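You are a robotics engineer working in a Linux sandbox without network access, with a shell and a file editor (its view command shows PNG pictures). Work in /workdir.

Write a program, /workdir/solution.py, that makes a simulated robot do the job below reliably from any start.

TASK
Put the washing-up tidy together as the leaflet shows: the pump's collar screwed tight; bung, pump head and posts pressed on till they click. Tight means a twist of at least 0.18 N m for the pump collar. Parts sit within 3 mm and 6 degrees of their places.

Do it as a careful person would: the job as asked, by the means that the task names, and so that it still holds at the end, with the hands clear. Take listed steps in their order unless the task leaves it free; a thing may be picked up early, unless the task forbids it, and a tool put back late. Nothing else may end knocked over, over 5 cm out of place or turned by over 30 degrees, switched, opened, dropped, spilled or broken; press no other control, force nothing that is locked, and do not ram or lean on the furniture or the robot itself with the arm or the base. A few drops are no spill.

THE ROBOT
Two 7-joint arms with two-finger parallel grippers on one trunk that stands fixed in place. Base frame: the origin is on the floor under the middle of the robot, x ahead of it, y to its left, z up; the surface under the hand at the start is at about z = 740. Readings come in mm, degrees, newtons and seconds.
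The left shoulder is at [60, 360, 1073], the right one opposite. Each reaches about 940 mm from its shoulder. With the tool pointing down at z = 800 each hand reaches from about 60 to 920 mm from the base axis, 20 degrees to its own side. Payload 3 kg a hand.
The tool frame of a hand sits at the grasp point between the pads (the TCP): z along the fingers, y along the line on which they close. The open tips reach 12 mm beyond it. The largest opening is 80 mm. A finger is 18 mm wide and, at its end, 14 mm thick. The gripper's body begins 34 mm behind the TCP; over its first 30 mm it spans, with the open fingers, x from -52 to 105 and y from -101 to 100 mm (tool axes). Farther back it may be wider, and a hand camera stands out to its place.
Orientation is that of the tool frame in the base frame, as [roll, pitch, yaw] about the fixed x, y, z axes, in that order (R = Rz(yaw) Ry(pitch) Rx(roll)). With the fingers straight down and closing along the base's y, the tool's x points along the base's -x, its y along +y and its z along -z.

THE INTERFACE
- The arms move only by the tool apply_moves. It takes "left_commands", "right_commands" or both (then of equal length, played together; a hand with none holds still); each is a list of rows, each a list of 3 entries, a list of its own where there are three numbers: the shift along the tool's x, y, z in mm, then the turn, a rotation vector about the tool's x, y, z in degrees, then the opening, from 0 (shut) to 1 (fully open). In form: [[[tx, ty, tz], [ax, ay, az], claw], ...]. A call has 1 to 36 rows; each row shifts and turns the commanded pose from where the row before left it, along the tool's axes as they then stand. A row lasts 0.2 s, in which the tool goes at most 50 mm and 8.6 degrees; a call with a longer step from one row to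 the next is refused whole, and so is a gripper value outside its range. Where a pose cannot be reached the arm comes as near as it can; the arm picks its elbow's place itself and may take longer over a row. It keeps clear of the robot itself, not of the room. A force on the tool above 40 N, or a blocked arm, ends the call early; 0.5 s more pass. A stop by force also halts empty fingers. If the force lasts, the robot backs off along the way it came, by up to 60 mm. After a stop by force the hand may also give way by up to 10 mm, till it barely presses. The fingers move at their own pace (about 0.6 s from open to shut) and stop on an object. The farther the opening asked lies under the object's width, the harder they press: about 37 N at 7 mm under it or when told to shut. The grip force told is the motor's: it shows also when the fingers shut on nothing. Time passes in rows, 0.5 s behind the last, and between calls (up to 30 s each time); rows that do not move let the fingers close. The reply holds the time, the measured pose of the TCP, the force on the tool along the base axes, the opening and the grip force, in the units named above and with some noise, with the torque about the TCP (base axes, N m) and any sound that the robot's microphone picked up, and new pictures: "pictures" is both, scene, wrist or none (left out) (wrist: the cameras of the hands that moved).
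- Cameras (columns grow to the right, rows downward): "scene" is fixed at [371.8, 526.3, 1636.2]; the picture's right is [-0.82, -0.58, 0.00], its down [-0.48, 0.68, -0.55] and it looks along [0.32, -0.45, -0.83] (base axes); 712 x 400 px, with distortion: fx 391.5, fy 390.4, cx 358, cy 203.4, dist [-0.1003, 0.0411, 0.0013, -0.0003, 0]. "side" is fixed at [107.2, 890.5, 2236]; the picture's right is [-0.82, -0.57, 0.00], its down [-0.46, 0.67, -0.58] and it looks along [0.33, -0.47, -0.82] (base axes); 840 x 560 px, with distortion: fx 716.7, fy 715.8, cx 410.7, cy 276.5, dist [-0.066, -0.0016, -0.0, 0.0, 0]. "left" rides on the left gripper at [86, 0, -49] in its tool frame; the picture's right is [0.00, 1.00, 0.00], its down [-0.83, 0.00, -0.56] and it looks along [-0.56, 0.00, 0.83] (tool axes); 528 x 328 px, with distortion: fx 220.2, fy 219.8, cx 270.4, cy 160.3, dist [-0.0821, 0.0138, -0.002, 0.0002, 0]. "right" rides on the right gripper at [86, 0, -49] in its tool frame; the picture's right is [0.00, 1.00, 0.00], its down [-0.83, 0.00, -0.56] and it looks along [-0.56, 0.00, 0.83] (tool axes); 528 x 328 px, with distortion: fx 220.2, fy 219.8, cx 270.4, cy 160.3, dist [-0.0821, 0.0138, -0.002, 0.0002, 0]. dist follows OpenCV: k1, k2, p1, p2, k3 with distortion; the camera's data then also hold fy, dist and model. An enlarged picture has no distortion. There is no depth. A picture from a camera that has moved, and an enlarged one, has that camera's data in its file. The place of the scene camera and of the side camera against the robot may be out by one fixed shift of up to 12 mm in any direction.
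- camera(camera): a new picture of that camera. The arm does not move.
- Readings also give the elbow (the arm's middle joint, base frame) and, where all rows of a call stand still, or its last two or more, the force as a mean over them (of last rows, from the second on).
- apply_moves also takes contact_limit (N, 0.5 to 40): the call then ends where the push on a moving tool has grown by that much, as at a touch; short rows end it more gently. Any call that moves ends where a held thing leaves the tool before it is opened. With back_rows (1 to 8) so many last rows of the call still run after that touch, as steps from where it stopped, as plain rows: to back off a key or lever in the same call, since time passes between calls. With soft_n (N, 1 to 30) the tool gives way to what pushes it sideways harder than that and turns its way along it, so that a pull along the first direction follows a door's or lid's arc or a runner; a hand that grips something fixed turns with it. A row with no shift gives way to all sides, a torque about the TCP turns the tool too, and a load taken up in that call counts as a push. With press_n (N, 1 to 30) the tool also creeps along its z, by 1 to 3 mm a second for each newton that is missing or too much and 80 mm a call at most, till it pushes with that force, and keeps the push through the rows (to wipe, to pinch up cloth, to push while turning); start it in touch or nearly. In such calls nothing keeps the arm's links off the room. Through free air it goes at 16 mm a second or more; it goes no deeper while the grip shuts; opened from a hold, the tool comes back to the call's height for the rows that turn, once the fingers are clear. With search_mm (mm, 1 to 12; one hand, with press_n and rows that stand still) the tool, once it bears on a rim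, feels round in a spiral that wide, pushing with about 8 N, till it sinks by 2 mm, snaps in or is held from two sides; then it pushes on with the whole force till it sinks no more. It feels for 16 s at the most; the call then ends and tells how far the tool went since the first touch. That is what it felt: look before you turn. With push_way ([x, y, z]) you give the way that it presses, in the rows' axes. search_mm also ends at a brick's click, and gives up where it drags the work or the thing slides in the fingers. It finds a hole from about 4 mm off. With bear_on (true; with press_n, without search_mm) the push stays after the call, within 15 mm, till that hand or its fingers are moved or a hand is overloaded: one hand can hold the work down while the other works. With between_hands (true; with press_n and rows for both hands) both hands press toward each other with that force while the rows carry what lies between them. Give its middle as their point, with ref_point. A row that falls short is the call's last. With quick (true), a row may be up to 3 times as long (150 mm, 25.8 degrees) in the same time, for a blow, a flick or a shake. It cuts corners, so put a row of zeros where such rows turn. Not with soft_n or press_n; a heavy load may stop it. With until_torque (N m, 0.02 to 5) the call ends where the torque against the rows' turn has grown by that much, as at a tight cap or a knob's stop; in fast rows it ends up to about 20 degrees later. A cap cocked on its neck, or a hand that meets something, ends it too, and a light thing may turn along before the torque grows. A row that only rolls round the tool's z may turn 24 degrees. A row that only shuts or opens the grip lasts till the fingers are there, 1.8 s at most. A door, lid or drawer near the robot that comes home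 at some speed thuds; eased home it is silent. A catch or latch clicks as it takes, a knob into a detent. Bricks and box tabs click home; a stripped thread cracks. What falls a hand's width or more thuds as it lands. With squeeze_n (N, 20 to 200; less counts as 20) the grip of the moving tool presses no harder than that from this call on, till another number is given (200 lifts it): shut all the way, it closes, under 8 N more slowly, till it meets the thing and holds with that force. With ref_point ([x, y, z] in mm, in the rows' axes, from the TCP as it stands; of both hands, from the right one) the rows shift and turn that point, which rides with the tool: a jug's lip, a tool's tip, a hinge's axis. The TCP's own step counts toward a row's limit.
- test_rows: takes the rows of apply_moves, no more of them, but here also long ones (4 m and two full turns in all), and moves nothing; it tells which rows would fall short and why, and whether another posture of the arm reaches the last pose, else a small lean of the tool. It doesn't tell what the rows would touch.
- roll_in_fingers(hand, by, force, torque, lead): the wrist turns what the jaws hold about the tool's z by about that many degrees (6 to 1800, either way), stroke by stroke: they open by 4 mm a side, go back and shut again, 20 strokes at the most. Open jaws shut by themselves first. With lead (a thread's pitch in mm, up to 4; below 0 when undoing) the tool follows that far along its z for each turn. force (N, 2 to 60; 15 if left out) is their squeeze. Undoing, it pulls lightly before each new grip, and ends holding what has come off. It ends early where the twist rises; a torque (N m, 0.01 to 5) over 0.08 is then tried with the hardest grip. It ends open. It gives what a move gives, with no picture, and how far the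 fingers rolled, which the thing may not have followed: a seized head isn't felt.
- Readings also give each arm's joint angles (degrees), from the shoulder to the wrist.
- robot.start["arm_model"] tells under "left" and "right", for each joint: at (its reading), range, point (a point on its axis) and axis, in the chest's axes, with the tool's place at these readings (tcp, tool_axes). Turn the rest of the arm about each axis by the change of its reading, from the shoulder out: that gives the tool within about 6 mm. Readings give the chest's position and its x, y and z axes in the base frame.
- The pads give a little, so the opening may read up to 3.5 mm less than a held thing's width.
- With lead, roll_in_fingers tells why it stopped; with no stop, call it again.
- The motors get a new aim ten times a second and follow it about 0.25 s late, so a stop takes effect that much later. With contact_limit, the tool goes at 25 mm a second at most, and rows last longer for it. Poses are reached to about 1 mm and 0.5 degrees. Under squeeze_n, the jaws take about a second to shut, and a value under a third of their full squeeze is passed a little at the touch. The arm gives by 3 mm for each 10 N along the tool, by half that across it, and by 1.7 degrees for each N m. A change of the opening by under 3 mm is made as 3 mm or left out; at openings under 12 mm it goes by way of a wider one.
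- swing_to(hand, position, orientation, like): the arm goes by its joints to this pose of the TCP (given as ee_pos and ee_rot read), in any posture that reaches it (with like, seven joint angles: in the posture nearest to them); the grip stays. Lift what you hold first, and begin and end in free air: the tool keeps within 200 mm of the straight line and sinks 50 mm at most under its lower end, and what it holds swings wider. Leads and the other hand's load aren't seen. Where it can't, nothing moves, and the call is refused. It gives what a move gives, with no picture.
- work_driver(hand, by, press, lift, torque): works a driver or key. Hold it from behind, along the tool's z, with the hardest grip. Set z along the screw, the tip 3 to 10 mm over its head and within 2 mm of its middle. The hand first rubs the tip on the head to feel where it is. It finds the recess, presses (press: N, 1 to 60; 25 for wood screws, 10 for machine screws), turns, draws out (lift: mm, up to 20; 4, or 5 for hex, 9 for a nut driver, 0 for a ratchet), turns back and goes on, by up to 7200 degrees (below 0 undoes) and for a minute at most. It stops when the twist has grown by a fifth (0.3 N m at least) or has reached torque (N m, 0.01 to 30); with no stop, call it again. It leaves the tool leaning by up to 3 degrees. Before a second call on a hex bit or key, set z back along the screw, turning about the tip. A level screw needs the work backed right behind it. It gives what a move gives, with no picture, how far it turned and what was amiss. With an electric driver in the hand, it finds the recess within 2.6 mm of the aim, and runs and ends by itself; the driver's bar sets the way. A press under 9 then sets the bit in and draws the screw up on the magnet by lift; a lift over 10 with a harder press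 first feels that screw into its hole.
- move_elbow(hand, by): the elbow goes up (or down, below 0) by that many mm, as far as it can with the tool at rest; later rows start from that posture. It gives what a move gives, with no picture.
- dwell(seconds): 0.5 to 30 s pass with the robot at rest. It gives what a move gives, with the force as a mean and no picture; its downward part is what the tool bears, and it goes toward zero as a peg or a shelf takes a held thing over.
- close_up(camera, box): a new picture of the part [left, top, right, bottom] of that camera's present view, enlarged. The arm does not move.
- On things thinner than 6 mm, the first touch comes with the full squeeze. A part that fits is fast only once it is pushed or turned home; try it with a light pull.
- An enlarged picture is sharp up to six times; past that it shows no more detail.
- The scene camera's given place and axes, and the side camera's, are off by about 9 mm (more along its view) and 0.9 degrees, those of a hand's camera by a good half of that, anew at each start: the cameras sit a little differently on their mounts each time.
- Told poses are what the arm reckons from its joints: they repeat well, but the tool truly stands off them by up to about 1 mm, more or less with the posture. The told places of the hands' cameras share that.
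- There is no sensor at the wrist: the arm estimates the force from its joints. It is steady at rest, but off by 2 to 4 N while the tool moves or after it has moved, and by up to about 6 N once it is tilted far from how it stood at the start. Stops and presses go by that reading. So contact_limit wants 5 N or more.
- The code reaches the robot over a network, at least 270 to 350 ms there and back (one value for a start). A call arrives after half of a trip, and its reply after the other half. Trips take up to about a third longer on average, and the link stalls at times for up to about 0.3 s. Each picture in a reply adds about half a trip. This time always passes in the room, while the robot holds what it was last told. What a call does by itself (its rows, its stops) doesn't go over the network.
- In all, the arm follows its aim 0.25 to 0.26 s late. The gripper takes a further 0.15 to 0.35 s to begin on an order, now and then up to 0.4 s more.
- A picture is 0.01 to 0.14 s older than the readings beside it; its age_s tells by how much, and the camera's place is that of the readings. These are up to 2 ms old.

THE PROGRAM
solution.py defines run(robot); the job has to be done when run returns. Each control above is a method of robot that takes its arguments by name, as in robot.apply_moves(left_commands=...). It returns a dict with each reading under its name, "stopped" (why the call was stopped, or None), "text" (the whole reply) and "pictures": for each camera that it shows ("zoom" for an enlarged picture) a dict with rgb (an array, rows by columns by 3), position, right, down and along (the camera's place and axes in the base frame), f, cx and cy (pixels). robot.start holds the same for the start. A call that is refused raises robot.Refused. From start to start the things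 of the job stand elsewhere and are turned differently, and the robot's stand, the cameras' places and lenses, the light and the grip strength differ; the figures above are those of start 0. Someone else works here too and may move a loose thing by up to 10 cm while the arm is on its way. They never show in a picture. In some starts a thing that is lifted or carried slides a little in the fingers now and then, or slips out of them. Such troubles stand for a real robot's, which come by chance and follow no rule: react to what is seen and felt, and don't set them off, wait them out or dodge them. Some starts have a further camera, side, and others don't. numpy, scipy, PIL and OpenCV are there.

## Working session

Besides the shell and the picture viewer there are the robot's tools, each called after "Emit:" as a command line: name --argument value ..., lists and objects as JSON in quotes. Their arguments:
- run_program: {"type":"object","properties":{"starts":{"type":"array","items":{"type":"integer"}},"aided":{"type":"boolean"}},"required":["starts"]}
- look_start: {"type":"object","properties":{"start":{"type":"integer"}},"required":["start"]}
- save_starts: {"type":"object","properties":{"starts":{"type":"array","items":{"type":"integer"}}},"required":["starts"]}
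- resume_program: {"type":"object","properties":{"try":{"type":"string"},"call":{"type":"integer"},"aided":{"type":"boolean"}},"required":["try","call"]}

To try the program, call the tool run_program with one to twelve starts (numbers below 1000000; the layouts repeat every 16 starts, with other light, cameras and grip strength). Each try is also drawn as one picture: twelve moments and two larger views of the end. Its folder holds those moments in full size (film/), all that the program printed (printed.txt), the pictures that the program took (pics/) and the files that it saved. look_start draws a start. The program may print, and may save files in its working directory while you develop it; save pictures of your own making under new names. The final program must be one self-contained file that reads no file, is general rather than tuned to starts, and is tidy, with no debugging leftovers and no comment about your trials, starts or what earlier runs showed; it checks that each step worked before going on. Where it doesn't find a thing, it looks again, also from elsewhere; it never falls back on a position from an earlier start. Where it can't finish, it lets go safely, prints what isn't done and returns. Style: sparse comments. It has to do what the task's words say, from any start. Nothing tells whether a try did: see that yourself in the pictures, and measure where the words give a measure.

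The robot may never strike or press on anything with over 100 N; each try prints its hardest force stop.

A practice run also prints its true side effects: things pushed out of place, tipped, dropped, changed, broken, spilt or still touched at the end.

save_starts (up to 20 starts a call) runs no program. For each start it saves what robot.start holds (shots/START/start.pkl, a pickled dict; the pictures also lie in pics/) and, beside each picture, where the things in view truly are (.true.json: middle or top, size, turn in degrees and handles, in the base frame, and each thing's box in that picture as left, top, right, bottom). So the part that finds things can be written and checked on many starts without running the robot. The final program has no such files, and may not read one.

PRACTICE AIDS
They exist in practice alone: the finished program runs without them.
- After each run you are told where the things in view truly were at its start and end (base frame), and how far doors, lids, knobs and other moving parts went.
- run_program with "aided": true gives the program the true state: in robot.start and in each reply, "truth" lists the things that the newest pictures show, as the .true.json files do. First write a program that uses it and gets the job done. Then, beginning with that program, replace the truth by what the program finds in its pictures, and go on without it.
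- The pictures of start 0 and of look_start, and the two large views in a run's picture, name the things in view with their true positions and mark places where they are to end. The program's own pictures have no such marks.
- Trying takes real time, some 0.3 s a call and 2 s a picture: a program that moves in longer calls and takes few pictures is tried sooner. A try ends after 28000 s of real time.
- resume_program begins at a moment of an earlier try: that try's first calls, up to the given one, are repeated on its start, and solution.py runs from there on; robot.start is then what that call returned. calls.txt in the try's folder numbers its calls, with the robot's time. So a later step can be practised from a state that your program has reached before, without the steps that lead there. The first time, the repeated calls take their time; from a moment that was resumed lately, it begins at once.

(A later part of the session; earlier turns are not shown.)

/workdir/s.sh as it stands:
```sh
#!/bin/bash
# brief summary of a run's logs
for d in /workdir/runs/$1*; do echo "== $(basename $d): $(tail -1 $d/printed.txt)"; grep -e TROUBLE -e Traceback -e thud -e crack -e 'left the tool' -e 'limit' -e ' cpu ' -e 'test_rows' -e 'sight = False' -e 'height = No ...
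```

Emit:
run_program --starts '[16,20,21,22,23,25]' --aided true

```text
start 16: the program ran to its end; ended at 587 s after 289 calls; force stops 0; side effects: none; picture: runs/022_start16/film.png
truly, at the start (base frame, mm): tidy base middle [735.0, 61.0, 758.0], turned -176.0 degrees; square soap flask middle [853.0, 253.0, 788.0], turned -67.0 degrees; pump tube middle [826.0, 386.0, 809.0], turned -100.0 degrees; sponge divider middle [730.0, -200.0, 777.0], turned -98.0 degrees; sponge divider middle [718.0, -279.0, 777.0], turned -98.0 degrees; brush holder middle [822.0, -193.0, 784.0], turned -98.0 degrees; bamboo bar middle [725.0, -43.0, 746.0], turned 2.0 degrees; pump collar middle [731.0, 508.0, 754.0], turned 165.0 degrees; pump head middle [708.0, 452.0, 759.0], turned -100.0 degrees; drain bung middle [772.0, 405.0, 754.0], turned -176.0 degrees; rail post middle [828.0, -285.0, 827.0], turned -98.0 degrees; rail post middle [820.0, -340.0, 827.0], turned -98.0 degrees; rail insert middle [739.0, -242.0, 749.0], turned -98.0 degrees; pump insert middle [761.0, 448.0, 785.0], turned -100.0 degrees
truly, at the end (base frame, mm): tidy base middle [488.0, -82.0, 758.0], turned -90.0 degrees; square soap flask middle [476.0, 7.0, 801.0], turned -1.0 degrees; pump tube middle [476.0, 7.0, 827.0], turned 120.0 degrees; sponge divider middle [730.0, -200.0, 777.0], turned -98.0 degrees; sponge divider middle [718.0, -279.0, 777.0], turned -98.0 degrees; brush holder middle [822.0, -193.0, 784.0], turned -98.0 degrees; bamboo bar middle [725.0, -43.0, 746.0], turned 2.0 degrees; pump collar middle [476.0, 7.0, 847.0], turned 74.0 degrees; pump head middle [708.0, 452.0, 759.0], turned -100.0 degrees; drain bung middle [476.0, -82.0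, 767.0], turned -1.0 degrees; rail post middle [828.0, -285.0, 827.0], turned -98.0 degrees; rail post middle [820.0, -340.0, 827.0], turned -98.0 degrees; rail insert middle [739.0, -242.0, 749.0], turned -98.0 degrees
Trying again: the left arm fell short of its aim
Trying again: no hand can reach the collar
Trying again: no hand can reach the collar
Trying again: no hand can reach the collar
Trying again: no hand can reach the collar
Trying again: no hand can reach the collar
Trying again: no hand can reach the collar
Trying again: no hand can reach the collar
Trying again: no hand can reach the collar
Trying again: no hand can reach the collar
Trying again: no hand can reach the collar
Trying again: no hand can reach the collar
Not done: collar, head, divider, divider, cup, post, post, bar.

start 20: the program ran to its end; ended at 1102 s after 575 calls; force stops 0; side effects: none; picture: runs/022_start20/film.png
truly, at the start (base frame, mm): tidy base middle [605.0, 200.0, 758.0], turned 52.0 degrees; square soap flask middle [891.0, 578.0, 788.0], turned 57.0 degrees; pump tube middle [721.0, 454.0, 809.0], turned -88.0 degrees; sponge divider middle [615.0, -104.0, 777.0], turned -90.0 degrees; sponge divider middle [616.0, -184.0, 777.0], turned -90.0 degrees; brush holder middle [705.0, -84.0, 784.0], turned -90.0 degrees; bamboo bar middle [560.0, -30.0, 755.0], turned -154.0 degrees; pump collar middle [612.0, 560.0, 754.0], turned -88.0 degrees; pump head middle [591.0, 494.0, 759.0], turned -88.0 degrees; drain bung middle [696.0, 495.0, 754.0], turned -1.0 degrees; rail post middle [726.0, -173.0, 827.0], turned -90.0 degrees; rail post middle [726.0, -228.0, 827.0], turned -90.0 degrees; rail insert middle [631.0, -144.0, 749.0],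 turned -90.0 degrees; red tape gun middle [454.0, 1019.0, 769.0], turned 10.0 degrees
truly, at the end (base frame, mm): tidy base middle [531.0, 159.0, 758.0], turned -179.0 degrees; square soap flask middle [618.0, 172.0, 801.0], turned -91.0 degrees; pump tube middle [618.0, 173.0, 827.0], turned -173.0 degrees; sponge divider middle [555.0, 172.0, 785.0], turned -180.0 degrees; sponge divider middle [505.0, 171.0, 785.0], turned 1.0 degrees; brush holder middle [442.0, 170.0, 792.0], turned -112.0 degrees; bamboo bar middle [530.0, 117.0, 908.0], turned 0.0 degrees; pump collar middle [618.0, 172.0, 847.0], turned -166.0 degrees; pump head middle [618.0, 186.0, 887.0], turned -179.0 degrees; drain bung middle [530.0, 171.0, 767.0], turned 90.0 degrees; rail post middle [426.0, 116.0, 836.0], turned 1.0 degrees; rail post middle [636.0, 119.0, 836.0], turned -44.0 degrees; pump insert middle [644.0, 501.0, 785.0], turned -88.0 degrees
Trying again: the hand missed the tube
The tidy is assembled.

start 21: the program ran to its end; ended at 1831 s after 1027 calls; force stops 0; side effects: none; picture: runs/022_start21/film.png
truly, at the start (base frame, mm): tidy base middle [734.0, 73.0, 758.0], turned -82.0 degrees; square soap flask middle [871.0, 498.0, 788.0], turned -168.0 degrees; pump tube middle [790.0, 345.0, 809.0], turned -92.0 degrees; sponge divider middle [686.0, -249.0, 777.0], turned -87.0 degrees; sponge divider middle [690.0, -329.0, 777.0], turned -87.0 degrees; brush holder middle [507.0, -14.0, 779.0], turned 86.0 degrees; bamboo bar middle [606.0, -293.0, 758.0], turned -87.0 degrees; pump collar middle [731.0, 461.0, 754.0], turned 179.0 degrees; pump head middle [705.0, 376.0, 759.0], turned 82.0 degrees; drain bung middle [684.0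, 331.0, 759.0], turned -92.0 degrees; rail post middle [799.0, -314.0, 827.0], turned -87.0 degrees; rail post middle [802.0, -369.0, 827.0], turned -87.0 degrees; rail insert middle [703.0, -289.0, 749.0], turned -87.0 degrees; pump insert middle [716.0, 398.0, 785.0], turned -92.0 degrees; tidy leaflet middle [965.0, -125.0, 873.0], turned -90.0 degrees
truly, at the end (base frame, mm): tidy base middle [571.0, 141.0, 758.0], turned 149.0 degrees; square soap flask middle [652.0, 106.0, 801.0], turned 58.0 degrees; pump tube middle [653.0, 106.0, 827.0], turned -121.0 degrees; sponge divider middle [599.0, 138.0, 785.0], turned 149.0 degrees; sponge divider middle [556.0, 165.0, 785.0], turned -30.0 degrees; brush holder middle [502.0, 196.0, 792.0], turned 123.0 degrees; bamboo bar middle [556.0, 100.0, 923.0], turned -30.0 degrees; pump collar middle [652.0, 106.0, 847.0], turned -151.0 degrees; pump head middle [659.0, 118.0, 887.0], turned 151.0 degrees; drain bung middle [577.0, 151.0, 767.0], turned -84.0 degrees; rail post middle [459.0, 158.0, 836.0], turned -1.0 degrees; rail post middle [640.0, 51.0, 836.0], turned -32.0 degrees; pump insert middle [716.0, 398.0, 785.0], turned -92.0 degrees
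Trying again: the hand missed the tube
Trying again: the hand missed the tube
Trying again: the collar is not tight
Trying again: the collar is not tight
Trying again: the collar is not tight
Trying again: the collar is not tight
Trying again: the collar is not tight
Trying again: the collar is not tight
Trying again: the collar is not tight
Trying again: the collar is not tight
Trying again: the bar was not where it had been seen
Trying again: the bar does not go into its place
Trying again: the bar does not go into its place
Trying again: the bar does not go into its place
Trying again: the bar cannot be put down as it is held
Trying again: the bar cannot be put down as it is held
Trying again: the bar cannot be put down as it is held
Trying again: the bar cannot be put down as it is held
Trying again: the bar cannot be put down as it is held
Trying again: the bar cannot be put down as it is held
Trying again: the bar cannot be put down as it is held
Trying again: the bar cannot be put down as it is held
Trying again: the bar cannot be put down as it is held
Trying again: the bar cannot be put down as it is held
Trying again: the bar cannot be put down as it is held
Not done: bar.

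start 22: the program ran to its end; ended at 700 s after 437 calls; force stops 0; side effects: none; picture: runs/022_start22/film.png
truly, at the start (base frame, mm): tidy base middle [658.0, 206.0, 758.0], turned 52.0 degrees; square soap flask middle [918.0, 289.0, 788.0], turned -100.0 degrees; pump tube middle [799.0, 471.0, 809.0], turned -80.0 degrees; sponge divider middle [654.0, -160.0, 777.0], turned -81.0 degrees; sponge divider middle [667.0, -239.0, 777.0], turned -81.0 degrees; brush holder middle [703.0, -98.0, 784.0], turned -167.0 degrees; bamboo bar middle [579.0, -212.0, 758.0], turned -81.0 degrees; pump collar middle [715.0, 550.0, 754.0], turned -157.0 degrees; pump head middle [665.0, 492.0, 759.0], turned -80.0 degrees; drain bung middle [727.0, 459.0, 754.0], turned -12.0 degrees; rail post middle [774.0, -211.0, 827.0], turned -81.0 degrees; rail post middle [783.0, -265.0, 827.0], turned -81.0 degrees; rail insert middle [675.0, -197.0, 749.0], turned -81.0 degrees; pump insert middle [716.0, 507.0, 785.0], turned -80.0 degrees
truly, at the end (base frame, mm): tidy base middle [550.0, 101.0, 758.0], turned 165.0 degrees; square soap flask middle [639.0, 88.0, 801.0], turned 165.0 degrees; pump tube middle [706.0, 255.0, 750.0], turned -87.0 degrees; sponge divider middle [654.0, -160.0, 777.0], turned -81.0 degrees; sponge divider middle [667.0, -239.0, 777.0], turned -81.0 degrees; brush holder middle [703.0, -98.0, 784.0], turned -167.0 degrees; bamboo bar middle [579.0, -212.0, 758.0], turned -81.0 degrees; pump collar middle [715.0, 550.0, 754.0], turned -157.0 degrees; pump head middle [665.0, 492.0, 759.0], turned -80.0 degrees; drain bung middle [554.0, 112.0, 767.0], turned 74.0 degrees; rail post middle [774.0, -211.0, 827.0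], turned -81.0 degrees; rail post middle [783.0, -265.0, 827.0], turned -81.0 degrees; pump insert middle [716.0, 507.0, 785.0], turned -80.0 degrees
Trying again: the tube slipped out of the fingers
Trying again: the tube was not where it had been seen
Not done: tube, collar, head, divider, divider, cup, post, post, bar.

start 23: the program ran to its end; ended at 1020 s after 517 calls; force stops 0; side effects: none; picture: runs/022_start23/film.png
truly, at the start (base frame, mm): tidy base middle [656.0, 96.0, 758.0], turned 14.0 degrees; square soap flask middle [816.0, 243.0, 788.0], turned 38.0 degrees; pump tube middle [721.0, 354.0, 809.0], turned -93.0 degrees; sponge divider middle [658.0, -241.0, 777.0], turned -92.0 degrees; sponge divider middle [655.0, -321.0, 777.0], turned -92.0 degrees; brush holder middle [368.0, -39.0, 779.0], turned -122.0 degrees; bamboo bar middle [575.0, -279.0, 758.0], turned -92.0 degrees; pump collar middle [622.0, 469.0, 754.0], turned -93.0 degrees; pump head middle [596.0, 406.0, 759.0], turned -93.0 degrees; drain bung middle [623.0, 361.0, 754.0], turned 111.0 degrees; rail post middle [766.0, -314.0, 827.0], turned -92.0 degrees; rail post middle [764.0, -369.0, 827.0], turned -92.0 degrees; rail insert middle [671.0, -281.0, 749.0], turned -92.0 degrees; tidy leaflet middle [915.0, -125.0, 873.0], turned -90.0 degrees; pump insert middle [649.0, 408.0, 785.0], turned -93.0 degrees
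truly, at the end (base frame, mm): tidy base middle [549.0, 60.0, 758.0], turned 135.0 degrees; square soap flask middle [620.0, 7.0, 801.0], turned 44.0 degrees; pump tube middle [620.0, 7.0, 827.0], turned 177.0 degrees; sponge divider middle [575.0, 51.0, 785.0], turned 136.0 degrees; sponge divider middle [541.0, 86.0, 785.0], turned -45.0 degrees; brush holder middle [496.0, 130.0, 792.0], turned -99.0 degrees; bamboo bar middle [520.0, 30.0, 908.0], turned -45.0 degrees; pump collar middle [620.0, 7.0, 847.0], turned -23.0 degrees; pump head middle [629.0, 16.0, 887.0], turned 136.0 degrees; drain bung middle [558.0, 69.0, 767.0], turned 30.0 degrees; rail post middle [594.0, -44.0, 836.0], turned -98.0 degrees; rail post middle [445.0, 104.0, 836.0], turned -15.0 degrees; pump insert middle [649.0, 407.0, 785.0], turned -93.0 degrees
Trying again: the collar is not tight
The tidy is assembled.

start 25: the program ran to its end; ended at 1019 s after 515 calls; force stops 0; side effects: none; picture: runs/022_start25/film.png
truly, at the start (base frame, mm): tidy base middle [664.0, 116.0, 758.0], turned -97.0 degrees; square soap flask middle [889.0, 409.0, 788.0], turned 157.0 degrees; pump tube middle [715.0, 392.0, 809.0], turned -89.0 degrees; sponge divider middle [634.0, -179.0, 777.0], turned -101.0 degrees; sponge divider middle [619.0, -257.0, 777.0], turned -101.0 degrees; brush holder middle [454.0, -3.0, 779.0], turned 161.0 degrees; bamboo bar middle [474.0, -89.0, 752.0], turned 179.0 degrees; pump collar middle [697.0, 500.0, 754.0], turned 19.0 degrees; pump head middle [632.0, 452.0, 759.0], turned -94.0 degrees; drain bung middle [668.0, 400.0, 754.0], turned 8.0 degrees; rail post middle [729.0, -268.0, 827.0], turned -101.0 degrees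; rail post middle [719.0, -322.0, 827.0], turned -101.0 degrees; rail insert middle [641.0, -221.0, 749.0], turned -101.0 degrees; tidy leaflet middle [915.0, -75.0, 873.0], turned -90.0 degrees; pump insert middle [639.0, 440.0, 785.0], turned -89.0 degrees
truly, at the end (base frame, mm): tidy base middle [570.0, 121.0, 758.0], turned 150.0 degrees; square soap flask middle [652.0, 87.0, 801.0], turned 59.0 degrees; pump tube middle [652.0, 86.0, 827.0], turned 162.0 degrees; sponge divider middle [597.0, 118.0, 785.0], turned -30.0 degrees; sponge divider middle [554.0, 144.0, 785.0], turned -30.0 degrees; brush holder middle [500.0, 175.0, 792.0], turned -162.0 degrees; bamboo bar middle [548.0, 84.0, 908.0], turned -30.0 degrees; pump collar middle [652.0, 87.0, 847.0], turned -1.0 degrees; pump head middle [658.0, 98.0, 887.0], turned 151.0 degrees; drain bung middle [576.0, 131.0, 767.0], turned 50.0 degrees; rail post middle [458.0, 137.0, 836.0], turned -46.0 degrees; rail post middle [640.0, 32.0, 836.0], turned -92.0 degrees; pump insert middle [639.0, 440.0, 785.0], turned -89.0 degrees
Trying again: the collar is not tight
The tidy is assembled.
```

```bash
cd /workdir && ./s.sh 022 130 9; f(){ grep -v -e 'fetch =' -e 'bring ' -e 'secure' -e ' fetch ' | sed 's/stopped in row \([0-9]*\).*changed.*/STOP/; s/  */ /g' | cut -c1-190; }; awk '/fit_part 2/{p=1} p' runs/022_start22/log.txt | f | head -90
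```

```text
== 022_start16: Not done: collar, head, divider, divider, cup, post, post, bar.
 155 289 test_rows left hand would fall short: row 12, 13, 14, 15, 16, 17, 18, 19, 20, 21, 22, 23, 24, 25, 26, 27, 28, 29, 30, 31,
 277 578 TROUBLE the left arm fell short of its aim
 278 578 TROUBLE no hand can reach the collar
 279 578 TROUBLE no hand can reach the collar
 280 578 TROUBLE no hand can reach the collar
 281 578 TROUBLE no hand can reach the collar
 282 578 TROUBLE no hand can reach the collar
 283 578 TROUBLE no hand can reach the collar
 284 578 TROUBLE no hand can reach the collar
swings 0 pokes 4 picks 6
== 022_start20: The tidy is assembled.
 58 76 search = (0 None) pump tray 
 58 76 search = (0 None) rail tray 
 58 76 search = (0 None) head [3s]
 58 76 search = (0 None) bung 
 219 397 TROUBLE the hand missed the tube
 575 1102 cpu 120
swings 0 pokes 17 picks 14
== 022_start21: Not done: bar.
 192 335 TROUBLE the hand missed the tube
 211 370 TROUBLE the hand missed the tube
 306 627 TROUBLE the collar is not tight
 334 680 TROUBLE the collar is not tight
 362 734 TROUBLE the collar is not tight
 390 786 TROUBLE the collar is not tight
 415 835 TROUBLE the collar is not tight
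 443 888 TROUBLE the collar is not tight
 467 952 TROUBLE the collar is not tight
swings 0 pokes 53 picks 12
== 022_start22: Not done: tube, collar, head, divider, divider, cup, post, post, bar.
 58 72 search = (0 None) bung 
 214 385 ~ apply [693.3 221.7 965.7] F [-1.0, 2.5, -1.4] T -0.02 w 0.0 thud stopped in row 21 (left hand): the held thing left the
 214 385 TROUBLE the tube slipped out of the fingers
 320 538 sight = False tube<650.9 286.4 743.4 t83.5 y60.0> truth-est [ 1.1 -1.3 0.1] tilt 83 dyaw 3.0 
 429 686 sight = False tube<653.6 284.6 743.7 t83.2 y59.9> truth-est [ 0.7 -0.6 -0.8] tilt 83 dyaw 3.1 
 435 695 TROUBLE the tube was not where it had been seen
 437 700 cpu 94
swings 0 pokes 2 picks 15
== 022_start23: The tidy is assembled.
 58 73 search = (0 None) pump tray 
 296 612 TROUBLE the collar is not tight
 517 1020 cpu 103
swings 1 pokes 11 picks 13
== 022_start25: The tidy is assembled.
 58 76 search = (0 None) bung 
 293 614 TROUBLE the collar is not tight
 515 1019 cpu 110
swings 0 pokes 11 picks 13
 200 358 fit_part 2
 200 358 fitting = (Move(1.2 left w15 <799.2 472.3 849.3 t0.0 y-172.5> -> <638.5 88.4 767.0 t0.0 y-90.3>) True) 
 200 358 pick tube<799.2 472.3 749.3 t0.0 y7.5> Move(1.2 left w15 <799.2 472.3 849.3 t0.0 y-172.5> -> <638.5 88.4 767.0 t0.0 y-90.3>)
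 203 365 refit tube 0.88/0.77 moved [-1. -0.6 -0. 0. -0. -0. ]
 203 365 sight = True tube<798.3 471.6 749.3 t0.0 y7.5> truth-est [ 0.8 -0.6 -0.3] tilt 0 dyaw 2.5 
 205 370 ~ apply 9 [798.1 471.3 877.1] F [0.7, 1.7, 0.0] T -0.06 w 29.3 
 210 376 ~ apply 9 [797.8 470.9 849.1] F [-0.9, 1.3, -0.5] T -0.02 w 29.3 
 212 380 pick = None w 13.9 j [ 21 60 -46 72 43 66 -20] 
 212 380 insert left tube
 214 385 ~ apply [693.3 221.7 965.7] F [-1.0, 2.5, -1.4] T -0.02 w 0.0 thud stopped in row 21 (left hand): the held thing left the tool; the comma
 214 385 TROUBLE the tube slipped out of the fingers
 214 385 seek tube<694.1 221.7 865.7 t0.4 y-56.4>
 220 393 search = (1.12 <719.5 264.7 742.9 t82.1 y-23.1>) tube 
 220 393 fit_part 2
 220 393 fitting = (Move(0.0 left w16 <693.3 203.3 756.5 t0.9 y66.9> -> <653.4 284.8 743.5 t83.0 y60.0>) False) 
 220 393 pick tube<719.5 264.7 742.9 t82.1 y-23.1> Move(0.0 left w16 <693.3 203.3 756.5 t0.9 y66.9> -> <653.4 284.8 743.5 t83.0 y60.0>)
 223 401 refit tube 0.81/0.79 moved [-0.3 0.1 -0.4 0. 0.2 0. ]
 223 401 sight = True tube<719.3 265.2 742.9 t82.1 y-22.9> truth-est [-0.2 -1.5 -0.1] tilt 82 dyaw -7.1 
 225 405 ~ apply 9 [693.9 203.9 784.7] F [0.5, 2.8, -0.6] T 0.0 w 30.0 
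 230 411 ~ apply 9 [693.9 204.2 756.5] F [-1.1, 0.0, -3.9] T 0.0 w 30.0 
 232 415 pick = None w 14.6 j [ 37 47 -25 100 30 40 -118] 
 232 415 set_down left (<653.4 284.8 743.5 t83.0 y60.0>)
 235 419 inspect = v59 tube<654.6 284.8 769.4 t84.5 y59.3> held [ 0.5 1.7 0.9 1.5 -0.4 -0. ] m 0.81 truth-est [ 0.1 -0.3 -0.1] tilt 84 dyaw 6.7 
 237 424 ~ apply 6.5 [710.8 252.1 756. ] F [1.7, 0.8, 0.1] T -0.01 w 14.6 STOP
 240 428 refit tube 0.81/0.81 moved [-1. 0. -0.4 -0. -4.5 -0.8]
 240 428 sight = True tube<653.1 284.4 743.6 t83.1 y55.5> truth-est [-0.2 -0.7 -0.8] tilt 83 dyaw 2.5 
 240 428 fit_part = False 
 240 428 fit_part 2
 240 428 fitting = (Move(0.0 left w16 <708.4 246.5 756.1 t0.1 y145.5> -> <653.4 284.8 743.5 t83.0 y60.0>) False) 
 240 428 pick tube<653.1 284.4 743.6 t83.1 y55.5> Move(0.0 left w16 <708.4 246.5 756.1 t0.1 y145.5> -> <653.4 284.8 743.5 t83.0 y60.0>)
 243 431 refit tube 0.84/0.82 moved [ 0.1 -0. 0.1 -0. 0. 0. ]
 243 431 sight = True tube<653.3 284.4 743.6 t83.1 y55.6> truth-est [-0.4 -0.7 -0.8] tilt 83 dyaw 2.4 
 245 436 ~ apply 9 [708.1 246.7 784.2] F [1.0, 0.4, 0.6] T -0.01 w 28.6 
 250 442 ~ apply 9 [707.9 246.2 756.4] F [-1.1, 0.4, -0.2] T 0.07 w 28.6 
 252 445 pick = None w 14.4 j [ 44 53 -39 98 44 46 -50] 
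 252 445 set_down left (<653.4 284.8 743.5 t83.0 y60.0>)
 255 447 inspect = v62 tube<653.4 284.0 767.2 t83.0 y60.4> held [-0.7 0.2 0.2 0.1 0.6 0. ] m 0.78 truth-est [-0.2 0.4 -0.4] tilt 83 dyaw -3.4 
 257 452 ~ apply 6.5 [711.4 251.9 756.2] F [0.7, -0.3, 0.6] T 0.02 w 14.4 STOP
 260 456 refit tube 0.83/0.82 moved [-0.1 0. -0.2 0. -0.4 0. ]
 260 456 sight = True tube<653.6 285.2 743.7 t83.1 y59.5> truth-est [ 0. -1. -0.8] tilt 83 dyaw 2.5 
 260 456 fit_part = False 
 260 456 fit_part 2
 260 456 fitting = (Move(0.0 left w16 <711.4 251.3 756.1 t0.1 y149.5> -> <653.4 284.8 743.5 t83.0 y60.0>) False) 
 260 456 pick tube<653.6 285.2 743.7 t83.1 y59.5> Move(0.0 left w16 <711.4 251.3 756.1 t0.1 y149.5> -> <653.4 284.8 743.5 t83.0 y60.0>)
 263 458 refit tube 0.84/0.79 moved [ 0. -0. -0.1 -0. 0. 0. ]
 263 458 sight = True tube<653.6 285.3 743.6 t83.1 y59.5> truth-est [ 0.1 -1.1 -0.8] tilt 83 dyaw 2.5 
 265 463 ~ apply 9 [711.4 251.8 784.2] F [0.8, 2.7, -1.7] T -0.1 w 30.5 
 270 469 ~ apply 9 [711.4 251.3 755.8] F [0.9, 2.0, -1.9] T -0.04 w 30.5 
 272 473 pick = None w 14.4 j [ 43 53 -38 98 43 45 -46] 
 272 473 set_down left (<653.4 284.8 743.5 t83.0 y60.0>)
 275 474 inspect = v65 tube<654.0 284.8 767.0 t83.3 y59.5> held [ 0.7 0. 0.3 0.2 -0.5 -0. ] m 0.78 truth-est [-0.4 -0.5 0. ] tilt 83 dyaw 0.5 
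 277 479 ~ apply 6.5 [711.4 251.2 755.4] F [1.8, 0.1, -0.4] T 0.0 w 14.4 STOP
 280 483 refit tube 0.85/0.79 moved [ 0.4 0. -0.1 0. -0. -0.3]
 280 483 sight = True tube<653.8 285.1 743.3 t82.9 y60.0> truth-est [-0.3 -1.3 -0.7] tilt 83 dyaw 3.0 
 280 483 fit_part = False 
 280 483 fit_part 2
 280 483 fitting = (Move(0.0 left w16 <711.8 251.5 756.0 t0.1 y150.0> -> <653.4 284.8 743.5 t83.0 y60.0>) False) 
 280 483 pick tube<653.8 285.1 743.3 t82.9 y60.0> Move(0.0 left w16 <711.8 251.5 756.0 t0.1 y150.0> -> <653.4 284.8 743.5 t83.0 y60.0>)
 283 486 refit tube 0.82/0.81 moved [-0.3 0.1 0.1 0. 0.1 0. ]
 283 486 sight = True tube<653.8 284.7 743.4 t83.0 y60.0> truth-est [-0.3 -1. -0.7] tilt 83 dyaw 3.0 
 285 490 ~ apply 9 [712. 251.3 783.6] F [1.2, 2.0, -1.6] T -0.1 w 30.5 
 290 496 ~ apply 9 [711.3 251.2 756.2] F [-1.0, 0.5, -0.3] T 0.0 w 30.5 
 292 500 pick = None w 14.4 j [ 43 53 -38 97 44 46 -46] 
 292 500 set_down left (<653.4 284.8 743.5 t83.0 y60.0>)
 295 502 inspect = v68 tube<653.2 284.6 767.2 t82.9 y60.0> held [-0.1 -0. 0. -0.1 -0. -0. ] m 0.80 truth-est [ 0.2 -0.8 -0.6] tilt 83 dyaw 1.0 
 297 507 ~ apply 6.5 [711.7 251.1 756.1] F [1.6, -0.2, 0.0] T 0.1 w 14.4 STOP
 300 511 refit tube 0.82/0.80 moved [ 0.6 -0.1 -0.2 -0.1 -0.4 -0.1]
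 300 511 sight = True tube<654.2 284.9 743.0 t82.7 y59.6> truth-est [ 0.5 -0.8 -0.6] tilt 83 dyaw 3.4 
 300 511 fit_part = False 
 300 511 fit_part 2
 300 511 fitting = (Move(0.0 left w16 <711.9 251.1 755.9 t0.3 y149.6> -> <653.5 284.7 743.5 t83.0 y60.0>) False) 
 300 511 pick tube<654.2 284.9 743.0 t82.7 y59.6> Move(0.0 left w16 <711.9 251.1 755.9 t0.3 y149.6> -> <653.5 284.7 743.5 t83.0 y60.0>)
 303 513 refit tube 0.83/0.79 moved [-0.3 0. 0.4 0. 0.2 -0. ]
 303 513 sight = True tube<654.4 284.4 743.1 t82.8 y59.8> truth-est [ 0.4 -0.7 -0.6] tilt 83 dyaw 3.2 
 305 518 ~ apply 9 [712.5 251.7 782.6] F [0.2, -0.4, -1.2] T -0.06 w 30.5 
 310 524 ~ apply 9 [711.8 251.1 757.5] F [-0.4, 2.2, -0.3] T 0.08 w 30.5 
 312 528 pick = None w 14.6 j [ 43 53 -38 98 43 45 -45] 
 312 528 set_down left (<653.5 284.7 743.5 t83.0 y60.0>)
 315 529 inspect = v71 tube<654.4 285.1 768.4 t83.6 y59.0> held [ 1.1 0. 0.9 0.3 -0.5 -0.3] m 0.67 truth-est [ 1. -0.2 0.2] tilt 83 dyaw -0.0 
 317 534 ~ apply 6.5 [707.7 253.5 757.4] F [0.2, 1.7, 0.1] T -0.03 w 14.6 STOP
 320 538 refit tube 0.37/0.53 moved [ 0.6 1.2 2.3 -0. -1.4 -0.9]
 320 538 sight = False tube<650.9 286.4 743.4 t83.5 y60.0> truth-est [ 1.1 -1.3 0.1] tilt 83 dyaw 3.0 
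 320 538 seek tube<650.9 286.4 743.4 t83.5 y60.0>
 326 547 search = (1.10 <650.2 287.0 743.6 t83.1 y60.4>) tube 
 326 547 fit_part = False [3s]
 326 547 fit_part 2
 326 547 fitting = (Move(0.0 left w16 <708.4 253.9 756.1 t0.1 y150.4> -> <653.4 284.8 743.5 t83.0 y60.0>) False) 
 326 547 pick tube<650.2 287.0 743.6 t83.1 y60.4> Move(0.0 left w16 <708.4 253.9 756.1 t0.1 y150.4> -> <653.4 284.8 743.5 t83.0 y60.0>)
 329 552 refit tube 0.83/0.81 moved [-0.6 0. -0.2 0. 0. 0. ]
 329 552 sight = True tube<649.7 286.5 743.5 t83.1 y60.5> truth-est [ 0.5 -0.1 -0.8] tilt 83 dyaw 2.5 
```

```bash
cd /workdir && f(){ grep -v -e 'fetch =' -e 'bring ' -e 'secure' -e ' fetch ' | sed 's/stopped in row \([0-9]*\).*changed.*/STOP/; s/  */ /g' | cut -c1-${1:-190}; }; grep -e 'pick =' -e test_rows runs/022_start16/log.txt | f 330; awk '/fit_part 3/{p=1} p' runs/022_start16/log.txt | f | sed -n 9,30p; echo ==21; grep -B8 'missed the tube' runs/022_start2[01]/log.txt -h | f | grep -v -e search -e seek -e refit; awk '/screw 3/{p=1} /fit_part 4/{p=0} p' runs/022_start21/log.txt | f 150 | grep -v -e refit -e fit_part| head -64
```

```text
 72 135 pick = None w 69.1 j [ 23 46 2 94 -11 32 -143] 
 132 248 pick = None w 15.7 j [ 136 -63 -131 94 -85 45 -100] 
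 154 289 pick = None w 12.6 j [ 149 -69 -126 85 -38 102 27] 
 155 289 test_rows left hand would fall short: row 12, 13, 14, 15, 16, 17, 18, 19, 20, 21, 22, 23, 24, 25, 26, 27, 28, 29, 30, 31, 32 (row 12: joint 1 at its end (1 is at the shoulder); short by 19.0 mm and 9.0 degrees; another posture of the arm reaches the last pose)
 191 361 pick = None w 56.0 j [ 20 56 -15 75 1 33 -144] 
 216 402 pick = None w 14.0 j [ 27 56 -41 78 42 50 -14] 
 242 453 pick = None w 34.9 j [ 22 58 -42 90 47 52 -15] 
 289 578 test_rows left hand would fall short: row 10, 11, 12, 13, 14, 15, 16, 17, 18, 19, 20, 21, 22, 23, 24, 25, 26, 27, 28, 29, 30, 31, 32 (row 10: joint 2, 7 at its end (1 is at the shoulder); short by 7.0 mm and 1.0 degrees; another posture of the arm reaches the last pose)
 242 453 insert left collar
 245 462 inspect = v59 collar<475.7 7.4 897.7 t0.1 y-89.5> held [-0.1 -0.2 -0.2 0. -0. -0. ] m 0.85 truth-est [-0.7 -0.4 1.3] tilt 0 dyaw -7.5 
 245 462 refit flask 0.93/0.46 moved [-0.4 0.2 -0. -0. 0. 0.2]
 245 462 sight = True flask<476.2 7.3 753.0 t0.1 y90.5> truth-est [-0.2 -1.2 -0.7] tilt 0 dyaw -0.5 
 247 466 ~ apply 8 [475.4 7.4 908.5] F [0.6, 0.0, 0.0] T 0.14 w 34.9 
 252 473 ~ apply 11 [476.9 7. 864.7] F [-2.5, 1.3, 6.0] T 0.22 w 34.9 
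 252 473 insert = True 
 255 477 height = 7.95 collar<476.5 7.3 846.0 t0.1 y-89.4> m 0.94 truth-est [ 0.5 -1.3 1. ] tilt 0 dyaw 7.4 
 255 477 screw 3
 258 481 refit collar 0.89/0.59 moved [-0.1 -0. 0. 0. -0. -0. ]
 258 481 sight = True collar<476.5 7.4 846.0 t0.1 y-89.4> truth-est [ 0.5 -1.4 1. ] tilt 0 dyaw 7.4 
 264 518 ~ roll_ [476.3 7.2 862.1] F [-0.7, -0.5, 0.2] T 0.09 w 54.2 360.0 
 270 544 ~ roll_ [474.9 7.4 858.3] F [-0.6, -0.2, -1.1] T 0.13 w 54.2 360.0 
 276 576 ~ roll_ [475.7 7.9 855.1] F [-1.5, -0.2, -0.4] T 0.03 w 53.6 360.0 
 277 578 TROUBLE the left arm fell short of its aim
 277 578 fit_part 3
 278 578 height = -1.02 collar<475.8 7.1 837.0 t0.1 y-89.4> m 0.94 truth-est [ 0.2 -0.1 1. ] tilt 0 dyaw -1.6 
 278 578 screw 3
 278 578 TROUBLE no hand can reach the collar
 278 578 fit_part 3
 279 578 height = -1.10 collar<475.8 7.2 836.9 t0.1 y-89.4> m 0.95 truth-est [ 0.3 -0.2 1.1] tilt 0 dyaw -1.6 
 279 578 screw 3
==21
 200 366 fitting = (Move(1.4 left w15 <723.1 452.6 845.0 t0.0 y61.9> -> <618.4 172.4 767.0 t0.0 y-44.9>) True) 
 200 366 pick tube<723.1 452.6 745.0 t0.0 y-88.1> Move(1.4 left w15 <723.1 452.6 845.0 t0.0 y61.9> -> <618.4 172.4 767.0 t0.0 y-44.9>)
 203 372 sight = True tube<719.0 452.3 745.0 t0.0 y-88.1> truth-est [1.9 1.7 4. ] tilt 0 dyaw 0.1 
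 205 376 ~ apply 9 [719.3 451.9 873.3] F [1.4, -0.7, -1.1] T 0.22 w 28.9 
 210 383 ~ apply 9 [718.9 451.9 845.1] F [1.6, -1.4, -1.7] T 0.3 w 28.9 
 219 397 TROUBLE the hand missed the tube
--
 173 305 fitting = (Move(1.3 left w15 <791.1 342.6 845.0 t0.0 y157.5> -> <654.0 106.3 767.0 t0.0 y-89.7>) True) 
 173 305 pick tube<791.1 342.6 745.0 t0.0 y7.5> Move(1.3 left w15 <791.1 342.6 845.0 t0.0 y157.5> -> <654.0 106.3 767.0 t0.0 y-89.7>)
 176 312 sight = True tube<792.7 343.0 745.0 t0.0 y7.5> truth-est [-3.7 1. 4. ] tilt 0 dyaw 5.5 
 178 317 ~ apply 9 [792.4 343.5 873.2] F [0.1, 0.0, 0.7] T -0.19 w 28.8 
 183 324 ~ apply 9 [793.5 343.2 844.8] F [0.3, 0.2, 0.6] T -0.15 w 28.8 
 192 335 TROUBLE the hand missed the tube
--
 192 335 fitting = (Move(1.3 left w15 <790.6 344.3 845.0 t0.0 y67.5> -> <654.0 106.3 767.0 t0.0 y0.3>) True) 
 192 335 pick tube<790.6 344.3 745.0 t0.0 y7.5> Move(1.3 left w15 <790.6 344.3 845.0 t0.0 y67.5> -> <654.0 106.3 767.0 t0.0 y0.3>)
 195 344 sight = True tube<787.9 341.5 745.0 t0.0 y7.5> truth-est [2.1 3.5 4. ] tilt 0 dyaw 4.5 
 197 349 ~ apply 9 [787.9 341.7 873.2] F [0.5, -0.3, 0.1] T -0.09 w 28.5 
 202 356 ~ apply 9 [787.9 341.8 844.7] F [0.8, -1.5, 0.0] T -0.12 w 28.5 
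 211 370 TROUBLE the hand missed the tube
 261 462 screw 3
 264 469 sight = True collar<652.9 105.8 846.2 t0.1 y60.0> truth-est [0.1 1.2 0.8] tilt 0 dyaw -1.0 
 270 506 ~ roll_ [653.4 106. 862.9] F [0.7, -0.3, 0.0] T -0.17 w 53.4 360.0 
 276 543 ~ roll_ [653.2 106. 860.1] F [-0.2, -0.3, 0.4] T -0.06 w 53.4 360.0 
 282 580 ~ roll_ [652.6 106.7 858.3] F [0.9, 0.2, -0.1] T -0.1 w 53.4 360.0 
 288 600 ~ roll_ [653.3 106.4 858.1] F [-0.3, -0.7, -0.6] T -0.05 w 53.1 11.0 the twist at the wrist rose to the torque asked for
 296 611 twist -0.01 58.8 [1.1, -0.3, 0.7]
 297 613 twist 0.05 57.4 [0.2, -0.4, -0.3]
 298 614 twist 0.18 56.2 [1.7, 0.1, 0.7]
 299 616 twist 0.17 54.6 [0.4, 0.0, 0.0]
 300 617 twist 0.1 53.2 [0.3, -1.1, -0.8]
 301 619 twist 0.13 51.6 [0.6, 0.2, -0.4]
 302 620 twist 0.03 49.9 [0.0, 0.1, 0.0]
 303 622 twist 0.04 48.5 [-0.7, -1.8, -0.1]
 304 623 twist 0.16 47.4 [-0.6, -0.5, 2.1]
 306 627 screw = False 
 306 627 TROUBLE the collar is not tight
 307 627 height = 0.66 collar<653.6 106.8 838.7 t0.1 y60.0> m 0.88 truth-est [-0.6 0.2 -0.7] tilt 0 dyaw 2.0 
 307 627 screw 3
 310 631 sight = True collar<653.4 107.0 838.6 t0.1 y60.0> truth-est [-0.4 0. -0.6] tilt 0 dyaw 2.0 
 316 652 ~ roll_ [653. 106.1 858.5] F [0.5, 0.1, 0.4] T -0.04 w 54.3 28.0 the twist at the wrist rose to the torque asked for
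 324 664 twist -0.06 58.3 [0.5, -0.4, -0.6]
 325 665 twist -0.03 56.8 [0.9, -0.3, -0.7]
 326 667 twist -0.05 55.4 [1.8, -0.3, -0.3]
 327 668 twist 0.05 54.1 [0.1, -0.4, -0.5]
 328 670 twist 0.01 52.6 [0.4, -0.4, -0.4]
 329 671 twist -0.04 51.2 [0.8, 0.0, -1.0]
 330 673 twist -0.07 49.5 [0.8, 0.8, -1.2]
 331 674 twist 0.02 48.2 [-0.7, 0.0, -0.1]
 332 676 twist 0.11 47.1 [-0.4, 0.3, -0.3]
 334 680 screw = False 
 334 680 TROUBLE the collar is not tight
 335 680 height = 0.30 collar<653.8 106.7 838.3 t0.1 y60.0> m 0.91 truth-est [ 0.2 0.3 -0.3] tilt 0 dyaw 1.0 
 335 680 screw 3
 338 684 sight = True collar<653.5 106.7 838.3 t0.1 y60.0> truth-est [ 0.5 0.3 -0.3] tilt 0 dyaw 1.0 
 344 706 ~ roll_ [652.4 106.2 857.2] F [0.0, -0.2, -0.5] T -0.05 w 54.9 39.0 the twist at the wrist rose to the torque asked for
 352 719 twist -0.11 59.2 [0.7, -0.2, -0.5]
 353 721 twist -0.09 57.8 [0.1, -0.7, 0.5]
 354 722 twist 0.04 56.6 [0.5, -0.5, 0.0]
 355 724 twist 0.02 55.4 [-0.3, -1.4, -0.8]
 356 725 twist -0.07 53.5 [0.0, -0.1, 0.0]
 357 726 twist -0.1 52.2 [0.3, -0.6, 0.5]
 358 728 twist -0.13 50.2 [0.5, -0.1, 0.6]
 359 729 twist -0.19 48.6 [0.5, 0.3, 0.0]
 360 731 twist -0.18 47.6 [0.5, 0.5, 0.0]
 362 734 screw = False 
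 362 734 TROUBLE the collar is not tight
 363 734 height = 0.67 collar<653.7 106.7 838.7 t0.1 y60.0> m 0.92 truth-est [-0.7 0.3 -0.7] tilt 0 dyaw 1.0 
 363 734 screw 3
 366 739 sight = True collar<653.9 106.8 838.7 t0.1 y60.0> truth-est [-0.9 0.2 -0.7] tilt 0 dyaw 1.0 
 372 759 ~ roll_ [653.5 107.1 858.5] F [-0.3, -0.2, 0.2] T -0.08 w 54.0 12.0 the twist at the wrist rose to the torque asked for
 380 770 twist -0.05 58.7 [0.3, -1.2, -0.5]
 381 772 twist 0.0 57.3 [0.4, -0.1, -0.4]
 382 773 twist 0.09 56.2 [-0.8, -1.2, 0.6]
 383 775 twist 0.15 54.6 [0.9, -0.9, -0.6]
 384 776 twist 0.15 53.2 [-1.2, 0.4, 0.5]
 385 778 twist 0.09 51.5 [-1.9, 0.2, 0.5]
 386 779 twist 0.04 50.0 [-1.0, 0.2, 0.8]
 387 781 twist -0.01 48.5 [-0.3, 0.0, 0.5]
 388 782 twist 0.13 47.2 [-0.6, -0.3, 0.3]
 390 786 screw = False 
 390 786 TROUBLE the collar is not tight
 391 786 height = 1.01 collar<653.7 106.7 839.0 t0.1 y60.0> m 0.90 truth-est [-0.7 0.3 -1. ] tilt 0 dyaw 1.0 
 391 786 screw 3
```

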